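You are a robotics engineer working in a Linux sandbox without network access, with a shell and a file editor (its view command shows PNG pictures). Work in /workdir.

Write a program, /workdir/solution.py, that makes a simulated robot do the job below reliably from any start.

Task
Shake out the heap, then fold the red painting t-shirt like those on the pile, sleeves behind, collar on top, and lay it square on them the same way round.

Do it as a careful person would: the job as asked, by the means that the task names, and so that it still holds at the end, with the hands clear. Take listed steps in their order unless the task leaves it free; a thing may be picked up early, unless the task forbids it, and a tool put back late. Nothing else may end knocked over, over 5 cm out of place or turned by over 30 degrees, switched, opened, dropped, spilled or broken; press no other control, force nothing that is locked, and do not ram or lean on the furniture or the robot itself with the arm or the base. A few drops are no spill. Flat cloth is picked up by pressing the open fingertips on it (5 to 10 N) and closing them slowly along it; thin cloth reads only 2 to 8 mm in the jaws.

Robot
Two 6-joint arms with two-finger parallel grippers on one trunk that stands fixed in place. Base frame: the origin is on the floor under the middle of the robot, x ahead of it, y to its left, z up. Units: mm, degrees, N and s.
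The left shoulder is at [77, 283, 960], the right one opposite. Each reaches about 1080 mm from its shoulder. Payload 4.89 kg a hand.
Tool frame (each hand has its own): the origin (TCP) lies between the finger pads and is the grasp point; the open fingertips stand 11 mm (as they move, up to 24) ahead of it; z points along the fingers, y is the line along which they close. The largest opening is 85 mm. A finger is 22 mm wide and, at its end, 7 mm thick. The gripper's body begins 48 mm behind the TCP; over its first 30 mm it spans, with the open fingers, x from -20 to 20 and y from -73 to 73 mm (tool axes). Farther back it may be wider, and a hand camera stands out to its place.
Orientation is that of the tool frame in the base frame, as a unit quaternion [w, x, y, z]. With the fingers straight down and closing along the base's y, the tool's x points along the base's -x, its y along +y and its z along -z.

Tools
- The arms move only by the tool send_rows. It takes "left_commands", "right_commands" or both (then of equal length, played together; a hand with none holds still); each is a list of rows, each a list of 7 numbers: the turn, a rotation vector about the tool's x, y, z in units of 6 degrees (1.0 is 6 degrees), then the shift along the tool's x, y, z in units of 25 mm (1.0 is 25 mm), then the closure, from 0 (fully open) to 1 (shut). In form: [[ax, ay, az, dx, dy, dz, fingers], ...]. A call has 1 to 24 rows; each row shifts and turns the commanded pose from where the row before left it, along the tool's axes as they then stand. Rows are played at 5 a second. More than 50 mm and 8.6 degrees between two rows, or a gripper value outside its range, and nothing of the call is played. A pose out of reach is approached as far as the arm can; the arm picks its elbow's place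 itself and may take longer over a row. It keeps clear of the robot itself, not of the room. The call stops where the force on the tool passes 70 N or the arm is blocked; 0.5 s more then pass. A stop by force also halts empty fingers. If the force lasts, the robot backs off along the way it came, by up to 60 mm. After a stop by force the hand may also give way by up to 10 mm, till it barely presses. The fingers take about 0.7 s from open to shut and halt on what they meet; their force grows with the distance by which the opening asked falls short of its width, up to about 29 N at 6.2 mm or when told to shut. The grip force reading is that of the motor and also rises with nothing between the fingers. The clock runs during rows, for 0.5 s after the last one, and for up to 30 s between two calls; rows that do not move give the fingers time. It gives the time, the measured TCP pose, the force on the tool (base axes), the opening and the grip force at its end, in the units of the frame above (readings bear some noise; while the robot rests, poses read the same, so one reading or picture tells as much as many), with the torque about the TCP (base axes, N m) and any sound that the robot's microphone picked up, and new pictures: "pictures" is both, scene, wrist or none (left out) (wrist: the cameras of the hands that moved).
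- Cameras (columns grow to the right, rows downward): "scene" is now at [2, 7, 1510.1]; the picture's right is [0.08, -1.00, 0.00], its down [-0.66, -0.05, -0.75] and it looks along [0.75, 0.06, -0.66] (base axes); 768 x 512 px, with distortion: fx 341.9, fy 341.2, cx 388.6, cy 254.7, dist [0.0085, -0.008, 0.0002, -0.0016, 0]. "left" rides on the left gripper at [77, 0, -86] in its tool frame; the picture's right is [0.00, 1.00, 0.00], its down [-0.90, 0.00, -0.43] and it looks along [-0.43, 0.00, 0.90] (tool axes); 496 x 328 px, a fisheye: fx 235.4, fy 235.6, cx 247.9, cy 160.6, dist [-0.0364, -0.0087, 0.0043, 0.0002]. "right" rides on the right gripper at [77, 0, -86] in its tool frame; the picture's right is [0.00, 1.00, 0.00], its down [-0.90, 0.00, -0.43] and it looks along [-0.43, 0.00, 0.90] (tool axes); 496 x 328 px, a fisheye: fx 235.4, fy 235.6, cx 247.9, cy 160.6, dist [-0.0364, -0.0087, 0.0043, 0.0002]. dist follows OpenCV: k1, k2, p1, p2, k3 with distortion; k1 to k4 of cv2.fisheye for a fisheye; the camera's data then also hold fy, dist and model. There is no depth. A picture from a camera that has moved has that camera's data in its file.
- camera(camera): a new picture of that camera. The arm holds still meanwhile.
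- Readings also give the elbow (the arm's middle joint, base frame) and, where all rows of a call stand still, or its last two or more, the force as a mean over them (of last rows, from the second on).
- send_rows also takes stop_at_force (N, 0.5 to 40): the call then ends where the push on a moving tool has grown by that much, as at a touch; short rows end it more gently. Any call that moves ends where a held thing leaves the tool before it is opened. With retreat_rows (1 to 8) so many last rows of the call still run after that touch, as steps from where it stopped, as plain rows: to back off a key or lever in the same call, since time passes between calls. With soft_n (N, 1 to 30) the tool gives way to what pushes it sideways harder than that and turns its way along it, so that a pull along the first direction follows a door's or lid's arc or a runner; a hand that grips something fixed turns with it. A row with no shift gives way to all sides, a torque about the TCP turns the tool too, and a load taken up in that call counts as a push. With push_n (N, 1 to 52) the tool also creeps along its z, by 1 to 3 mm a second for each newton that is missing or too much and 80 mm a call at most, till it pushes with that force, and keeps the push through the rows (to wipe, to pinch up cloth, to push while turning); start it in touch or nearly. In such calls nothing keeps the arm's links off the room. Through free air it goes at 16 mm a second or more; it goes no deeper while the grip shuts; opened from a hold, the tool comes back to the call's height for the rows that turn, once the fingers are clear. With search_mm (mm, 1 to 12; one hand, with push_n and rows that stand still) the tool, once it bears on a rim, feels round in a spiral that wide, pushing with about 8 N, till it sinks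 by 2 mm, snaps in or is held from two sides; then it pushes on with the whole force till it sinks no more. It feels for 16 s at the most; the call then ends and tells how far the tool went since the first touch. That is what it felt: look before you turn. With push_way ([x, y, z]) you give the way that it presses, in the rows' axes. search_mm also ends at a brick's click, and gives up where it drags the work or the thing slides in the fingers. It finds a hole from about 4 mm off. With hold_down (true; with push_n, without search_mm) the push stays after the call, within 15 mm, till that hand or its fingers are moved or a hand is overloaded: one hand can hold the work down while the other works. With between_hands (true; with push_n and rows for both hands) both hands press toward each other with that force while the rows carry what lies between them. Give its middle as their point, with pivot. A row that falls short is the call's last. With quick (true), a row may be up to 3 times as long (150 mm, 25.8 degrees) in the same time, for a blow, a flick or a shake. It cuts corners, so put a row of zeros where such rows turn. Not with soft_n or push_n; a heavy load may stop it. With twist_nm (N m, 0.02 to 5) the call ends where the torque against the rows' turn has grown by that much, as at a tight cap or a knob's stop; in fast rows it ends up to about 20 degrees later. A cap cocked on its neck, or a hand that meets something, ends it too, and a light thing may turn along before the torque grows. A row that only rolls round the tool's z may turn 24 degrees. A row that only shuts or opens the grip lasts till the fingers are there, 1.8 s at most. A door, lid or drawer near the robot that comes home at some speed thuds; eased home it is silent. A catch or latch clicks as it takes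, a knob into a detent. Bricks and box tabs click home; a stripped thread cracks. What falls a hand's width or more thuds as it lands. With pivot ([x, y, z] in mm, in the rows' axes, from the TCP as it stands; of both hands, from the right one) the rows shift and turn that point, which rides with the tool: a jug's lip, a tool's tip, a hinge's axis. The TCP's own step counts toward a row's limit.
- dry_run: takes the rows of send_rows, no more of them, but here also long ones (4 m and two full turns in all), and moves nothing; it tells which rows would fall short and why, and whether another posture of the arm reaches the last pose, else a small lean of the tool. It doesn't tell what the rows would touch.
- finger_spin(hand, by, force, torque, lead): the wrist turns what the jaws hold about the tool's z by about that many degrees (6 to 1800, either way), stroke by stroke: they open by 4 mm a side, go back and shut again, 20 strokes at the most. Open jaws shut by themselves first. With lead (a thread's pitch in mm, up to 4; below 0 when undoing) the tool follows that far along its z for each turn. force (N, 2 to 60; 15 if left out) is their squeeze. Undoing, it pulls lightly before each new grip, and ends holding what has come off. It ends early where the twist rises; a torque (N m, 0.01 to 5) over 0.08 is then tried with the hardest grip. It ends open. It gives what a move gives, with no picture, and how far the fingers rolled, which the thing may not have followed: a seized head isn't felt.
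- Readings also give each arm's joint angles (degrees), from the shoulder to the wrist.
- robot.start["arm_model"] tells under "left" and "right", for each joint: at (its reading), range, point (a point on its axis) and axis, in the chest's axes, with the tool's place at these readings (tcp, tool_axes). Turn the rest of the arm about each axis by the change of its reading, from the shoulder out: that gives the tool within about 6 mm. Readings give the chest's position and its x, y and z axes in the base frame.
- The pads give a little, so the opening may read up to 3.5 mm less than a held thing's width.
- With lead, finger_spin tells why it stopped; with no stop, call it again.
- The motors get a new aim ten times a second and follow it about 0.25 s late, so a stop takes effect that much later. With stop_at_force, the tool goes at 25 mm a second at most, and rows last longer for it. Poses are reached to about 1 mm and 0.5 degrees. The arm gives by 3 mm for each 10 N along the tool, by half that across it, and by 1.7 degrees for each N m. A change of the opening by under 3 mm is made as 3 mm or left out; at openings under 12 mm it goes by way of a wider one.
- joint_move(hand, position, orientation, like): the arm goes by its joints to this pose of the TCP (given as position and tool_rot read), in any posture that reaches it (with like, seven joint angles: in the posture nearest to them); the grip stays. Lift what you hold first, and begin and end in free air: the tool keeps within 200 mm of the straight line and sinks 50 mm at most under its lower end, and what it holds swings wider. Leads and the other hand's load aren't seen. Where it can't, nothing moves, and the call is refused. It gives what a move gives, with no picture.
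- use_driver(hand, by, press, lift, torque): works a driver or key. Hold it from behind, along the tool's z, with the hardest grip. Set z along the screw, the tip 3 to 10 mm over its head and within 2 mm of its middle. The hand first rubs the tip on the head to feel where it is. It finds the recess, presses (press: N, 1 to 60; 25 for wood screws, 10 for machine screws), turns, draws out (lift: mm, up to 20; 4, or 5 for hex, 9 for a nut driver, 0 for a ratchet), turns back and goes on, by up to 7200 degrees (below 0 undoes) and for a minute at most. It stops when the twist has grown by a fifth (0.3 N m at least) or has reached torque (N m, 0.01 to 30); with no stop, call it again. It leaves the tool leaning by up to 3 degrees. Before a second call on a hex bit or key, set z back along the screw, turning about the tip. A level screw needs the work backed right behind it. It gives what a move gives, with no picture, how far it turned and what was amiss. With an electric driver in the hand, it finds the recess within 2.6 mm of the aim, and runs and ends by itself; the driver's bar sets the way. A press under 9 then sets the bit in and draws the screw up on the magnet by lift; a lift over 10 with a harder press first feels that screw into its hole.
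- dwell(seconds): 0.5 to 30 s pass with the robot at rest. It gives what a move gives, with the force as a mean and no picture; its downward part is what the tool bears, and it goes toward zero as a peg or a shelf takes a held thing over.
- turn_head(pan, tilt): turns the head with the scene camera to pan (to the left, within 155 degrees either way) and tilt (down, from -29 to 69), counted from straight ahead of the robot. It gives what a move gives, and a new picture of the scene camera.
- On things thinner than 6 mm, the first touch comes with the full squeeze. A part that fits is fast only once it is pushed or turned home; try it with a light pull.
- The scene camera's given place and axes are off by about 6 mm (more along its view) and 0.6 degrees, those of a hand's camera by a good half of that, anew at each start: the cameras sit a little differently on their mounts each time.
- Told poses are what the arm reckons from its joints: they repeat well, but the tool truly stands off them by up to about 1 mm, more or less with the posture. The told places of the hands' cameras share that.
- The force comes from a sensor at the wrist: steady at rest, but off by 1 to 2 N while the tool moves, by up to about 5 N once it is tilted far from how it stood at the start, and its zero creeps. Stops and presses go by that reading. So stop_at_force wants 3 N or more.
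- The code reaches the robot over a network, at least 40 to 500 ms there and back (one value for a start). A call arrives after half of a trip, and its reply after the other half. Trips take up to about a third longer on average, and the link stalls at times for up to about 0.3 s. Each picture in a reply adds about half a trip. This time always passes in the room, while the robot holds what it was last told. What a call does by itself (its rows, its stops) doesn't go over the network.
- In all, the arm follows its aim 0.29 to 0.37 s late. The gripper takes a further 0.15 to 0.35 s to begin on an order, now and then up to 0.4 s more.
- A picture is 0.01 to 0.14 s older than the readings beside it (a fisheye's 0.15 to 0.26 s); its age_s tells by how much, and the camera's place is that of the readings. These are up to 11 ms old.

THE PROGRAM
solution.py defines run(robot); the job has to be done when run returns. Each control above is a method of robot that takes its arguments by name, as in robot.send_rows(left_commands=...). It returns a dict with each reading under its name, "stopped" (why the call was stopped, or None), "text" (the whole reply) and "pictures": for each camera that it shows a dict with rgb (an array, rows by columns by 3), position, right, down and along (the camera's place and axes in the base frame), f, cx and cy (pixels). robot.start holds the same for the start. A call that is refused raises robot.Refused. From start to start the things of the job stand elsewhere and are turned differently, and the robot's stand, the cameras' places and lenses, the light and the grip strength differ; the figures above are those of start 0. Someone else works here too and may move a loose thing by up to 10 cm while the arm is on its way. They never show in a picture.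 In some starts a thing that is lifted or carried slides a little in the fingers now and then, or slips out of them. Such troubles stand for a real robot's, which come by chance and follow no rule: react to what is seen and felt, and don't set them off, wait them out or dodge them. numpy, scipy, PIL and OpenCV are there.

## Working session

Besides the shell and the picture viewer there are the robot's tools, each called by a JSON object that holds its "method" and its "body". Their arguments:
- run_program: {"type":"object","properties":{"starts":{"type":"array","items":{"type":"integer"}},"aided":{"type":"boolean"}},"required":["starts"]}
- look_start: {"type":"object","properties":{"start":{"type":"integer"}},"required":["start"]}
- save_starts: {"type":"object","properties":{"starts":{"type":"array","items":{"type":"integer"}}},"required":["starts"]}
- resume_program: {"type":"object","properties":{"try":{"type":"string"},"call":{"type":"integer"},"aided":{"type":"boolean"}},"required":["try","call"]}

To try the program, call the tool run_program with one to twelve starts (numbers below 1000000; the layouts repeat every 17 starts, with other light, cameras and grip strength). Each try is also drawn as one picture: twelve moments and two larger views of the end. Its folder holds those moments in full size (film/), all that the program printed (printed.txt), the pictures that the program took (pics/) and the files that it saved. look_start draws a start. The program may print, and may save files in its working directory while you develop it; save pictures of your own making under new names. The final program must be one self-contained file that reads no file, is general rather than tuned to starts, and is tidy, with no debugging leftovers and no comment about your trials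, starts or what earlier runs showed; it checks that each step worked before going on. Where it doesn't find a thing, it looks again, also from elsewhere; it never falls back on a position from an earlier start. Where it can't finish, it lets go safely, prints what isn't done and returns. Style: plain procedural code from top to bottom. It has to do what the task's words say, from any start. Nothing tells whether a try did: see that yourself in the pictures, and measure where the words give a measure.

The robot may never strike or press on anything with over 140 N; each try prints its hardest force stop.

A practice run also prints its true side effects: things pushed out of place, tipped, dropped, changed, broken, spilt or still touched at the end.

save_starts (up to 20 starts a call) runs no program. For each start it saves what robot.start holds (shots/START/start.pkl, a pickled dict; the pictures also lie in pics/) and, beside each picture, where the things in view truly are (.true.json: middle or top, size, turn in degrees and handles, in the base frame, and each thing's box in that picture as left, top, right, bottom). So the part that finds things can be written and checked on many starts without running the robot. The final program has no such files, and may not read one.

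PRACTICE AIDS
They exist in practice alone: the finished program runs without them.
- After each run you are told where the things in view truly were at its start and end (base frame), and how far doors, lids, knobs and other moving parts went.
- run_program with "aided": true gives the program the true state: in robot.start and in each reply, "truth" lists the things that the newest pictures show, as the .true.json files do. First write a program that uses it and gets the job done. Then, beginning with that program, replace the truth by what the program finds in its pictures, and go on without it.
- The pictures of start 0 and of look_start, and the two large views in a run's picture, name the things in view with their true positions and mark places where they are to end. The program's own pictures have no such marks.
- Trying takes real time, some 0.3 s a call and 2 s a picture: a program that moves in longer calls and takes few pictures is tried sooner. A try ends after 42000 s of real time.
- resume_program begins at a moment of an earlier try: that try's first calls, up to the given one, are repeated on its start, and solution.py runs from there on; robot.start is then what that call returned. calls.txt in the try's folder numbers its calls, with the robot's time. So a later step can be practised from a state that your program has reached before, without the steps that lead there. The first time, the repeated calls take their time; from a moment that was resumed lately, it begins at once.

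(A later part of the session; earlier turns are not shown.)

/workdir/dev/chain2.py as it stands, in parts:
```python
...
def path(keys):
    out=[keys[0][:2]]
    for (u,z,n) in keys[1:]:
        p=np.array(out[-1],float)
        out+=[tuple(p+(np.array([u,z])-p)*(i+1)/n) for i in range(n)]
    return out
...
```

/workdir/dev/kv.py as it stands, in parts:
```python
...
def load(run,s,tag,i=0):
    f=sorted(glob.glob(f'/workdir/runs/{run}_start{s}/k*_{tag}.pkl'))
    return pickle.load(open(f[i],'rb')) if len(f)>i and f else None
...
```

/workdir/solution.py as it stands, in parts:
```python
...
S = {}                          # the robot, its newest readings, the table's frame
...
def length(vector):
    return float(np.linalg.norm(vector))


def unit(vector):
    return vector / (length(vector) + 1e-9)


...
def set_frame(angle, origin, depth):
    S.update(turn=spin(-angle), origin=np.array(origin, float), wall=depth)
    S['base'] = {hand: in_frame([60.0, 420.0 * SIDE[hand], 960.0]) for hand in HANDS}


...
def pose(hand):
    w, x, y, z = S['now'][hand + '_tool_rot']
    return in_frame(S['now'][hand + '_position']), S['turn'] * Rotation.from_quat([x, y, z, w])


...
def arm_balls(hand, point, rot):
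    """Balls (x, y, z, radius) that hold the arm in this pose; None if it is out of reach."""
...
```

View /tmp/m.png

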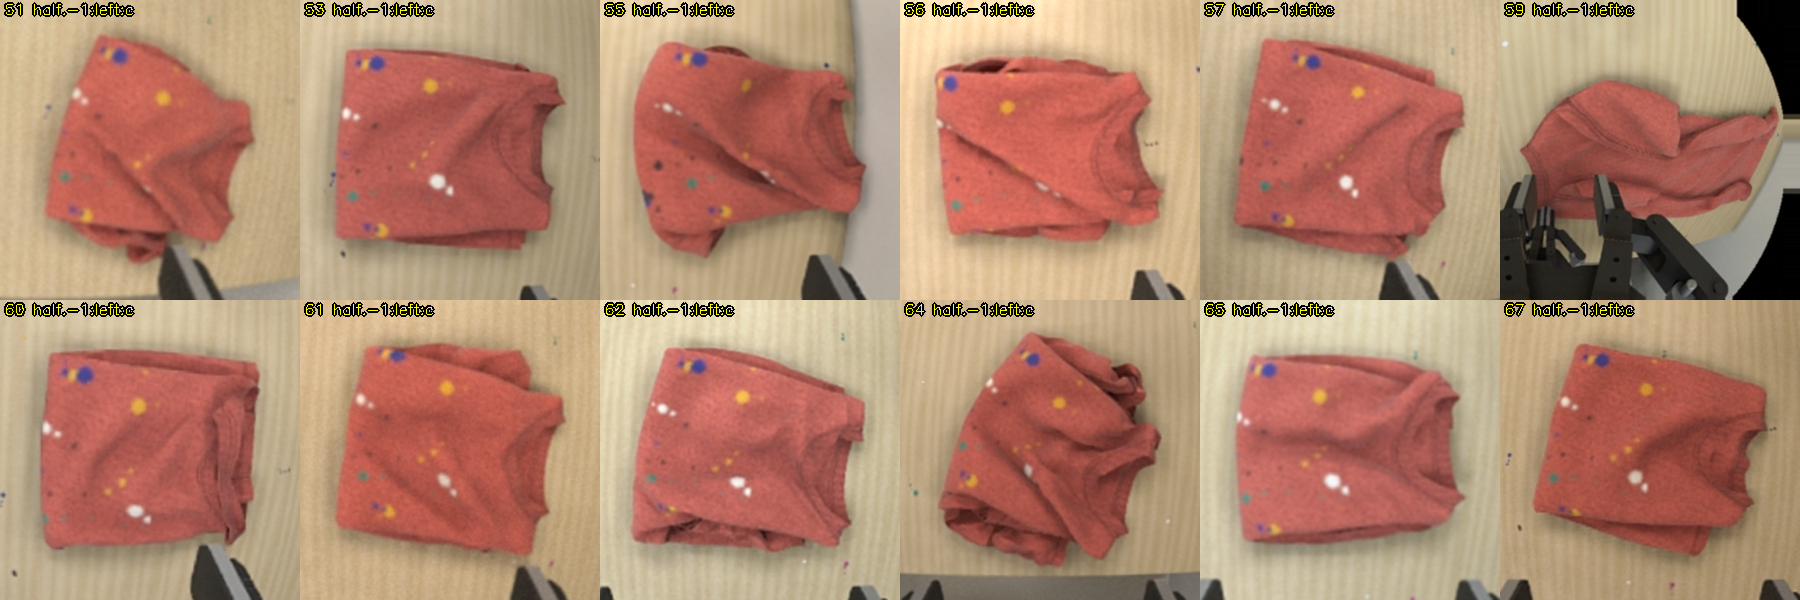

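```bash
cd /workdir/dev; cat fake.py | head -70; cat > /tmp/clr.py <<'E'
import sys,glob,pickle,numpy as np
sys.path.insert(0,'/workdir')
import solution as s
for st in (51,53,55,57,60,61,62,64,65,67):
    for f in sorted(glob.glob(f'/workdir/runs/011_start{st}/k*_draw.pkl'))+sorted(glob.glob(f'/workdir/runs/011_start{st}/k*_laid.pkl'))+sorted(glob.glob(f'/workdir/runs/011_start{st}/k*_half.pkl'))[:1]:
        r=pickle.load(open(f,'rb')); s.set_frame(*r['frame']); s.S['now']=r
        B=[s.arm_balls(h,*s.pose(h)) for h in s.HANDS]
        if any(b is None for b in B): continue
        d=np.linalg.norm(B[0][:,None,:3]-B[1][None,:,:3],axis=2)-B[0][:,None,3]-B[1][None,:,3]
        i,j=np.unravel_index(np.argmin(d),d.shape)
        if d.min()<100: print(st,f[-13:-4],round(d.min()),i,j,'span',round(s.length(s.pose('left')[0]-s.pose('right')[0])),'other arm' in r['text'],'wrists',round(np.linalg.norm(B[0][6,:3]-B[1][6,:3])))
E
python3 /tmp/clr.py
```

```text
import pickle,json,sys,os,numpy as np,cv2
from scipy.spatial.transform import Rotation as Rot
exec(open('/workdir/dev/lib1.py').read().split("SIDE={'left'")[0].split('def init')[0]); SIDE={'left':1,'right':-1}
exec('def joints'+open('/workdir/dev/lib1.py').read().split('def joints')[1])
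class Refused(Exception): pass
SH=np.array([(0,25),(60,0),(155,48),(271,134),(207,217),(172,206),(175,456)],float); SH=np.vstack([SH,SH[::-1]*[-1,1]])
def segdist(a,b,c,d):
    t=np.linspace(0,1,8)[:,None]; P=a+(b-a)*t; Q=c+(d-c)*t
    return np.linalg.norm(P[:,None]-Q[None],axis=2).min()
class Fake:
    Refused=Refused
    def __init__(s,n,G):
        s.G=G; s.n=n; s.start=pickle.load(open(f'/workdir/shots/{n%17}/start.pkl','rb'))
        s.tr=json.load(open(f'/workdir/shots/{n%17}/pics/000_scene.true.json'))['things']+json.load(open(f'/workdir/shots/{n%17}/pics/000_left.true.json'))['things']
        s.r=dict(s.start); s.r['text']=''; s.poly=None; s.cmd={}; s.minarm=1e9; s.bad=[]; s.last={}; s.rays={}; s.minshelf=1e9
    def world(s,released):
        G=s.G; tag=G['D']['tag']; way=G['way']; S=G['S']
        L,R=G['pose']('left')[0],G['pose']('right')[0]
        def put(o,a,pts): return np.array([o+way(a)*x+way(a+90)*y for x,y in pts])[:,:2]
        if s.poly is None:
            o=[x for x in s.tr if x['name'].startswith('red paint')][0]; c=G['in_frame'](o['centre']); k=G['in_frame'](o['own_corners'][2]); a=G['heading'](k-c)
            s.poly=put(c,a,[(70,-35),(125,-35),(125,35),(70,35),(40,100),(-60,95),(-90,0),(-60,-95),(40,-100)])
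            ps=[x for x in s.tr if x['name'].startswith('folded')]
            if ps: o=max(ps,key=lambda x:x['centre'][2]); s.pile=(G['in_frame'](o['centre']),o['yaw']+90+np.degrees(S['turn'].as_rotvec()[2]))
            else: s.pile=(np.array([170+s.n%17*3,640+(s.n%3)*40,0.]),[-22,22][s.n%2])
            K={0:(218,736,8),1:(219,734,14),2:(205,728,8),4:(158,672,3),5:(231,762,26),6:(188,628,12),7:(203,729,-1),8:(213,747,10),9:(180,685,-18),10:(205,651,-18),11:(209,655,-25),13:(215,674,-5),14:(175,647,5)}.get(s.n%17)
            if K: s.pile=(np.array([K[0],K[1],0.]),K[2])
        if released:
            P={h:G['in_frame'](p) for h,p in s.rel.items()}
            if tag=='rope':
                e=P['left']; st=np.array([425,e[1]+np.sqrt(600**2-(425-e[0])**2),0]); s.poly=put(e,G['heading'](st-e),[(-10,0),(200,60),(380,50),(550,0),(380,-50),(200,-60)])
            if tag in('diag','sleeves','flat'):
                m=(P['left']+P['right'])/2; a=G['heading'](P['left']-P['right'])-90; s.m,s.a=m,a
                if tag=='diag': s.poly=put(m,a,[(0,-225),(170,-195),(325,25),(260,85),(205,65),(0,235)])
                if tag=='sleeves': s.poly=put(m,a,[(0,-230),(50,-190),(280,-215),(352,120),(70,172),(60,215),(0,230)])
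                if tag=='flat': s.poly=put(m,a,[(d-443,np.clip(b,-225,225)) for b,d in SH]); s.lim=[-225,225]; s.hl=[-999,999]
            if tag[:-1] in('sleeve','hem') and tag[-1] in 'LR':
                i=int(tag[-1]=='L'); (s.lim if tag[0]=='s' else s.hl)[i]=105*(1 if i else -1)
                s.poly=put(s.m,s.a,[(d-443,np.clip(b,*(s.lim if d<300 else s.hl))) for b,d in SH])
            if tag=='half':
                m=sum(P.values())/len(P); s.poly=put(m,s.a,[(50,105),(50,-105),(-190,-105),(-190,105)])
            if tag=='laid': s.poly=put(sum(P.values())/2,s.pile[1],[(-25,105),(-25,-105),(215,-105),(215,105)]); s.on=True
    def shove(s,p,R):
        G=s.G; way=G['way']; p=G['in_frame'](p); R=G['S']['turn']*R
        if G['D']['tag'] not in('fetch','return') or p[2]>22: return
        c,a=s.pile; yaw=G['split'](R)[1]; k=round((G['heading'](c-p)-a)/90); half=122 if k%2==0 else 113
        if (c-p)@way(a+90*k)<half+2:
            na=a+(yaw-a+45)%90-45; nc=G['at'](p,0)+way(na+90*k)*half
            if getattr(s,'on',0): s.poly=(G['spin'](na-a).apply(np.c_[s.poly,np.zeros(len(s.poly))]-G['at'](c,0))+nc)[:,:2]
            s.pile=(nc,na)
    def render(s,h):
        G=s.G; pic=dict(s.start['pictures'][h])
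        if h=='scene': return pic
        p=np.array(s.r[h+'_position']); q=s.r[h+'_tool_rot']; R=Rot.from_quat([*q[1:],q[0]])
        pic.update(position=p+R.apply([77,0,-86]),right=R.apply([0,1,0]),down=R.apply([-0.9026,0,-0.4305]),along=R.apply([-0.4305,0,0.9026]))
        if h not in s.rays:
            uv=np.stack(np.meshgrid(np.arange(496.),np.arange(328.)),-1).reshape(-1,1,2); K=np.array([[pic['f'],0,pic['cx']],[0,pic['fy'],pic['cy']],[0,0,1]])
            s.rays[h]=cv2.fisheye.undistortPoints(uv,K,np.array(pic['dist'][:4],float)).reshape(328,496,2)
        xy=s.rays[h]; A=G['S']['turn'].apply(np.array([pic['right'],pic['down'],pic['along']])); d=xy[...,:1]*A[0]+xy[...,1:]*A[1]+A[2]; o=G['in_frame'](pic['position'])
        tex=np.zeros((1100,1700,3),np.uint8)+120; tex[200:1000,200:1500]=(200,175,125)
        def px(P): return np.round(np.asarray(P)[:,1::-1]+200).astype(np.int32)
        def samp(t,z):
            P=o+d*((z-o[2])/np.minimum(d[...,2:],-0.01)); return cv2.remap(t,(P[...,1]+200).astype(np.float32),(P[...,0]+200).astype(np.float32),cv2.INTER_LINEAR)
        end=getattr(s,'on',0)
        t2=np.zeros_like(tex); c,a=s.pile; way=G['way']
        cv2.fillPoly(t2,[px([c+way(a)*x+way(a+90)*y for x,y in((113,105),(113,-105),(-113,-105),(-113,105))])],(100,165,110))
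        cv2.ellipse(t2,tuple(px([c+way(a)*113])[0].tolist()),(60,60),-a,180,360,(80,135,90),12)
        cv2.fillPoly(t2 if end else tex,[px(s.poly)],(175,75,65))
        im=samp(tex,5); i2=samp(t2,59 if end else 34); m=i2.max(2)>60; im[m]=i2[m]
        g=s.r[h+'_finger_gap']; x=int(20+g*1.0)
51 k062_draw 95 8 8 span 174 False wrists 259
53 k055_draw 33 5 6 span 163 False wrists 247
53 k045_half 67 9 8 span 201 False wrists 277
57 k056_draw 87 5 6 span 179 False wrists 262
60 k055_draw 87 8 8 span 161 False wrists 268
61 k058_draw 90 8 8 span 169 False wrists 253
62 k062_draw 62 5 6 span 191 True wrists 282
62 k051_half 67 9 8 span 202 False wrists 278
64 k066_draw 86 5 6 span 231 True wrists 313
64 k067_laid 86 5 6 span 231 True wrists 313
64 k053_half 78 9 8 span 208 False wrists 296
65 k055_draw 88 8 8 span 161 False wrists 269
67 k061_draw 43 5 6 span 169 False wrists 255
67 k062_laid 44 5 6 span 172 True wrists 261
67 k048_half 66 9 8 span 201 False wrists 276
```

```bash
cd /workdir/dev; sed -n 70,140p fake.py | cut -c1-220; grep -n "def joints" -A32 lib1.py | cut -c1-200; python3 - <<'E'
import pickle
s=pickle.load(open('/workdir/shots/0/start.pkl','rb'))
print(s['arm_model']['left'])
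E
grep -h "other arm" /workdir/runs/011_start6[247]/log.txt | cut -c1-420
```

```text
        g=s.r[h+'_finger_gap']; x=int(20+g*1.0)
        for sg in (-1,1): cv2.fillPoly(im,[np.array([(248+sg*x,205),(248+sg*(x+25),205),(248+sg*(x+130),328),(248+sg*(x-10),328)])],(40,40,40))
        pic['rgb']=im; return pic
    def rep(s,dt,cams=(),released=False,stopped=None):
        s.r['time_s']=round(s.r['time_s']+dt+0.8,1); s.G['S']['now'].update(s.r); s.world(released)
        s.r['pictures']={c:s.render(c) for c in cams}; s.r['stopped']=stopped
        return dict(s.r)
    def send_rows(s,left_commands=None,right_commands=None,quick=False,pictures='none',push_n=None,stop_at_force=None,**k):
        cm={h:r for h,r in (('left',left_commands),('right',right_commands)) if r}; n=len(next(iter(cm.values()))); G=s.G
        assert all(1<=len(r)<=24 and len(r)==n for r in cm.values())
        st={}; s.rel={}; stopped=None
        for h in SIDE:
            q=s.r[h+'_tool_rot']; st[h]=[np.array(s.r[h+'_position']),Rot.from_quat([*q[1:],q[0]])]
            if h in cm and h in s.cmd: st[h][0]=s.cmd.pop(h)
        for i in range(n):
            for h,rows in cm.items():
                r=rows[i]; p,R=st[h]; m=3 if quick else 1
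                if np.linalg.norm(r[3:6])*25>50*m or np.linalg.norm(r[:3])*6>8.6*m or not 0<=r[6]<=1: raise Refused(str(r))
                p=p+R.apply(np.array(r[3:6])*25); R=R*Rot.from_rotvec(np.radians(np.array(r[:3])*6)); st[h]=[p,R]
                j=joints(h,p,R); tag=G['D']['tag']
                if h=='left': s.shove(p,R)
                pf=G['in_frame'](p); w=G['in_frame'](p-R.apply([0,0,242]))
                if G['distance'](h,w)<(285 if pf[2]<70 else 240): s.bad.append((tag,h,'near',round(G['distance'](h,w)),pf.round().tolist()))
                if j is None or j[2]<5 or j[2]>160 or abs(j[5])>170 or j[1]>110 or j[1]<-90 or abs(j[0])>165 or not 12<j[4]<168: s.bad.append((tag,h,G['in_frame'](p).round().tolist(),None if j is None else j.round().toli
                elif h in s.last and np.abs(j-s.last[h]).max()>42: s.bad.append((tag,h,'jump',(j-s.last[h]).round().tolist()))
                if j is not None: s.last[h]=j
                if s.r[h+'_finger_gap']<6 and r[6]<0.9 and tag not in('start',): s.rel[h]=p
                s.r[h+'_finger_gap']=max(3,85*(1-r[6]))
            B={h:G['arm_balls'](h,G['in_frame'](st[h][0]),G['S']['turn']*st[h][1]) for h in SIDE}
            if B['left'] is not None and B['right'] is not None:
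                a,b=B['left'],B['right']; d=(np.linalg.norm(a[:,None,:3]-b[None,:,:3],axis=2)-a[:,None,3]-b[None,:,3]).min()
                if d<s.minarm: s.minarm=d; s.armtag=(G['D']['tag'],G['D']['n'],i,[int(v) for v in np.unravel_index((np.linalg.norm(a[:,None,:3]-b[None,:,:3],axis=2)-a[:,None,3]-b[None,:,3]).argmin(),(10,10))],[G['in_fram
            if stop_at_force and i==n-2: stopped='force'; break
        for h in cm:
            p,R=st[h]; q=R.as_quat(); s.r[h+'_position']=p.tolist(); s.r[h+'_tool_rot']=[q[3],*q[:3]]
            if push_n: s.cmd[h]=p+R.apply([0,0,4])
        return s.rep(0.2*n+(2 if push_n else 0),{'none':[],'wrist':list(cm),'both':list(cm)+['scene'],'scene':['scene']}[pictures],bool(s.rel),stopped)
    def camera(s,camera): return s.rep(-0.5,[camera])
    def turn_head(s,**k): return s.rep(0.5,['scene'])
    def dwell(s,seconds): return s.rep(seconds)
if __name__=='__main__':
    for n in [int(a) for a in sys.argv[1:]] or range(17):
        G={}; exec(open('/workdir/solution.py').read(),G); G['D']['fake']=True
        os.makedirs(f'/tmp/f/x_start{n}',exist_ok=True); os.chdir(f'/tmp/f/x_start{n}')
        r=Fake(n,G); print(n,end=' '); G['run'](r)
        print('    t',r.r['time_s'],'calls',G['D']['n'],'arms',round(r.minarm),r.armtag,'near',G['S'].get('near'),'bad',len(r.bad),r.bad[:3]); os.system(r"grep -h '^place\|^fetch\|^shift .* goal\|^return\|^back' log.txt 
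119:def joints(h,p,R):
120-    s=SIDE[h]; M=R.as_matrix(); xt,zt=M[:,0],M[:,2]
121-    P=np.asarray(p,float)-242*zt-[60,420*s,960]
122-    rho=np.hypot(P[0],P[1])
123-    if rho<140: return None
124-    psi=np.arctan2(P[1],P[0])+s*np.arcsin(134/rho)
125-    e=np.array([np.cos(psi),np.sin(psi),0]); n=np.array([-e[1],e[0],0])
126-    a5=np.cross(zt,n); a5/=np.linalg.norm(a5)+1e-9
127-    Q=P-100*a5; r,z=Q@e,Q[2]; d=np.hypot(r,z)
128-    c=(d*d-425**2-392**2)/(2*425*392)
129-    if abs(c)>1: return None
130-    j3=np.arccos(c); j2=np.arctan2(r,z)-np.arctan2(392*np.sin(j3),425+392*c)
131-    ph=np.arctan2(a5@e,a5[2])
132-    if ph<-np.pi/2: ph+=2*np.pi
133-    j4=j2+j3+np.pi/2-ph
134-    j5=np.arccos(np.clip(-s*zt@n,-1,1))
135-    j6=s*np.arctan2(np.cross(a5,-xt)@-zt,a5@-xt)
136-    return np.degrees([-s*psi,j2,j3,j4,j5,j6])
{'at': [-6.99, 15.99, 0.0, 83.0, 98.99, 89.99, -6.98], 'range': [[-170.0, 170.0], [-95.0, 112.0], [0.0, 0.0], [2.0, 164.0], [-66.0, 273.0], [-170.0, 170.0], [-175.0, 175.0]], 'point': [[60.0, 420.0, 0.0], [76.8, 283.0, 0.0], [76.8, 283.0, 0.0], [177.0, 427.3, 408.6], [561.4, 474.4, 347.4], [576.8, 348.3, 347.4], [676.1, 360.5, 247.4]], 'axis': [[0.0, 0.0, -1.0], [-0.1216, 0.9926, 0.0], [0.0, 0.0, 0.0], [-0.1216, 0.9926, 0.0], [0.1216, -0.9926, 0.0], [0.9926, 0.1216, 0.0001], [-0.0001, 0.0001, 1.0]], 'slides': [False, False, False, False, False, False, False], 'tcp': [676.1, 360.5, 105.3], 'tool_axes': [[-1.0, -0.0001, -0.0001], [-0.0001, 1.0, -0.0001], [0.0001, -0.0001, -1.0]]}
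#62 draw send14 real 5710 sim 196.4 l:[85, 365, 93] g5.6 f35.3 F[0, 0, 0] r:[48, 178, 99] g5.6 f35.0 F[1, 0, 1]  right hand out of reach, approached as far as the arm can: row 12 (row 12: the arm would meet the other arm; short by 8.0 mm and 1.0 degrees)
#66 draw send13 real 6699 sim 219.0 l:[74, 416, 93] g7.6 f19.0 F[3, 2, -1] r:[-31, 210, 94] g6.0 f10.1 F[-1, 2, -1]  left hand out of reach, approached as far as the arm can: row 13 (row 13: the arm would meet the other arm; short by 5.0 mm and 1.0 degrees) | right hand out of reach, approached as far as the arm can
#67 laid send15 real 6742 sim 220.7 l:[74, 416, 93] g35.6 f0.1 F[3, 2, -1] r:[-31, 210, 94] g36.4 f0.1 F[-1, 2, -1] STOP stopped in row 2 (left hand): the arm was blocked (arm near the other arm); the commanded pose is now the measured one stops so far: 1 | stopped in row 2 (left hand): the arm was blocked (arm near the other arm); the commanded pose is now the measured one
<run_path>.Trouble: a move was stopped: stopped in row 2 (left hand): the arm was blocked (arm near the other arm); the commanded pose is now the measured one
#62 laid send13 real 6211 sim 231.7 l:[183, 432, 97] g36.7 f0.0 F[-2, -2, 1] r:[123, 271, 99] g36.4 f0.0 F[-2, -1, 1] STOP stopped in row 5 (left hand): the arm was blocked (arm near the other arm); the commanded pose is now the measured one left hand out of reach, approached as far as the arm can: row 5 (row 5: the arm would meet the other arm; short by 16.0 mm and 0.0 degrees) | right hand out of reach, approached 
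<run_path>.Trouble: a move was stopped: stopped in row 5 (left hand): the arm was blocked (arm near the other arm); the commanded pose is now the measured one
```

```bash
cd /workdir/dev; cat > /tmp/clr.py <<'E'
import sys,glob,pickle,numpy as np
sys.path.insert(0,'/workdir')
import solution as s
from scipy.spatial.transform import Rotation as R
M=pickle.load(open('/workdir/shots/0/start.pkl','rb'))['arm_model']
def fk(h,q):
    m=M[h]; P=np.array(m['point']+[m['tcp']],float); A=np.array(m['axis'],float)
    for i in range(7):
        if i==2: continue
        r=R.from_rotvec(A[i]*np.radians(q[i]-m['at'][i])); P[i+1:]=P[i]+r.apply(P[i+1:]-P[i]); A[i+1:]=r.apply(A[i+1:])
    return P,A
for st in (51,53,55,57,60,61,62,64,65,67):
    for f in sorted(glob.glob(f'/workdir/runs/011_start{st}/k*_draw.pkl'))[-1:]+sorted(glob.glob(f'/workdir/runs/011_start{st}/k*_laid.pkl'))[:st==67]:
        r=pickle.load(open(f,'rb')); s.set_frame(*r['frame']); s.S['now']=r
        (P,A),(Q,B)=[fk(h,r[h+'_joint angles']) for h in s.HANDS]
        out=[]
        def segs(P):
            z=s.unit(P[7]-P[6]); a=s.unit(P[6]-P[5])
            return dict(up=(P[1],P[3]),fore=(P[3],P[4]),w1=(P[4],P[5]),w2=(P[5],P[6]),w3=(P[6],P[7]-100*z))
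        t=np.linspace(0,1,20)[:,None]
        for k,(a,b) in segs(P).items():
            for l,(c,d) in segs(Q).items():
                out.append((round(np.linalg.norm((a+(b-a)*t)[:,None]-(c+(d-c)*t)[None],axis=2).min()),k,l))
        print(st,f[-13:-4],'other arm' in r['text'],sorted(out)[:4],np.round(r['left_joint angles']),np.round(r['right_joint angles']))
        if 'other arm' in r['text'] or st==53: print(P[3:].round().tolist(),'\n',Q[3:].round().tolist())
E
python3 /tmp/clr.py
```

```text
51 k062_draw False [(209, 'w3', 'w3'), (219, 'w2', 'w2'), (219, 'w2', 'w3'), (220, 'w3', 'w2')] [ -11.   25.    0.  133.  184.   64. -118.] [ 46.  42.   0.  96. 165. 116. -35.]
53 k055_draw False [(184, 'w2', 'w2'), (184, 'w2', 'w3'), (187, 'w1', 'w2'), (187, 'w1', 'w3')] [  -8.   26.    0.  122.  155.   55. -153.] [ 53.  42.   0.  87. 129. 126.  14.]
[[244.0, 440.0, 383.0], [451.0, 470.0, 51.0], [469.0, 344.0, 51.0], [586.0, 303.0, -17.0], [613.0, 225.0, -132.0]] 
 [[227.0, -186.0, 313.0], [409.0, 57.0, 66.0], [308.0, 133.0, 66.0], [415.0, 178.0, -15.0], [481.0, 128.0, -130.0]]
55 k065_draw False [(236, 'w3', 'w3'), (247, 'w2', 'w3'), (247, 'w3', 'w2'), (251, 'w2', 'w2')] [  2.  21.   0. 150. 206.  82. -88.] [ 39.  32.   0. 120. 186. 101. -59.]
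57 k056_draw False [(214, 'w3', 'w3'), (219, 'w2', 'w2'), (219, 'w2', 'w3'), (225, 'w3', 'w2')] [  23.   25.    0.  108.  128.   82. -126.] [ 38.  13.   0. 134. 156.  91.   6.]
60 k055_draw False [(202, 'w3', 'w3'), (213, 'w3', 'w2'), (216, 'w2', 'w3'), (220, 'w2', 'w2')] [ 48.  27.   0. 130. 190. 107. -52.] [ 10.   2.   0. 149. 162.  82. -78.]
61 k058_draw False [(204, 'w3', 'w3'), (215, 'w2', 'w3'), (215, 'w3', 'w2'), (218, 'w2', 'w2')] [  -8.   17.    0.  150.  198.   70. -105.] [ 48.  34.   0. 111. 175. 112. -41.]
62 k062_draw True [(147, 'up', 'w2'), (155, 'up', 'w1'), (174, 'up', 'w3'), (211, 'w2', 'w2')] [ -41.   -1.    0.  146.  146.   73. -144.] [ 63.  47.   0.  82. 148. 116. -23.]
[[59.0, 410.0, 425.0], [226.0, 556.0, 102.0], [310.0, 461.0, 102.0], [404.0, 505.0, 7.0], [432.0, 475.0, -129.0]] 
 [[196.0, -143.0, 292.0], [337.0, 129.0, 47.0], [224.0, 188.0, 47.0], [320.0, 278.0, -4.0], [395.0, 287.0, -124.0]]
64 k066_draw True [(141, 'up', 'w1'), (141, 'up', 'w2'), (233, 'w1', 'w2'), (233, 'w1', 'w3')] [-47.  22.   0. 123. 143.  55.  10.] [ 62.  66.   0.  42. 119. 123.  -6.]
[[174.0, 532.0, 394.0], [326.0, 695.0, 71.0], [419.0, 608.0, 71.0], [527.0, 640.0, -14.0], [585.0, 581.0, -130.0]] 
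 [[236.0, -73.0, 171.0], [412.0, 256.0, 51.0], [299.0, 316.0, 51.0], [401.0, 391.0, -12.0], [480.0, 375.0, -129.0]]
65 k055_draw False [(202, 'w3', 'w3'), (213, 'w2', 'w3'), (216, 'w3', 'w2'), (221, 'w2', 'w2')] [ 14.   2.   0. 149. 162.  82. -78.] [ 51.  25.   0. 135. 191. 110. -46.]
67 k061_draw False [(168, 'up', 'w2'), (175, 'up', 'w3'), (191, 'up', 'w1'), (193, 'w2', 'w2')] [ -30.   -5.    0.  150.  144.   76. -140.] [ 62.  39.   0.  92. 145. 108. -13.]
67 k062_laid True [(141, 'up', 'w2'), (142, 'up', 'w3'), (182, 'up', 'w1'), (194, 'w2', 'w2')] [ -35.  -12.    0.  152.  138.   76. -145.] [ 64.  38.   0.  92. 143. 108. -10.]
[[-6.0, 365.0, 416.0], [198.0, 507.0, 113.0], [270.0, 403.0, 113.0], [363.0, 437.0, 12.0], [377.0, 405.0, -126.0]] 
 [[168.0, -180.0, 333.0], [297.0, 89.0, 79.0], [183.0, 144.0, 79.0], [262.0, 237.0, 8.0], [315.0, 244.0, -124.0]]
```

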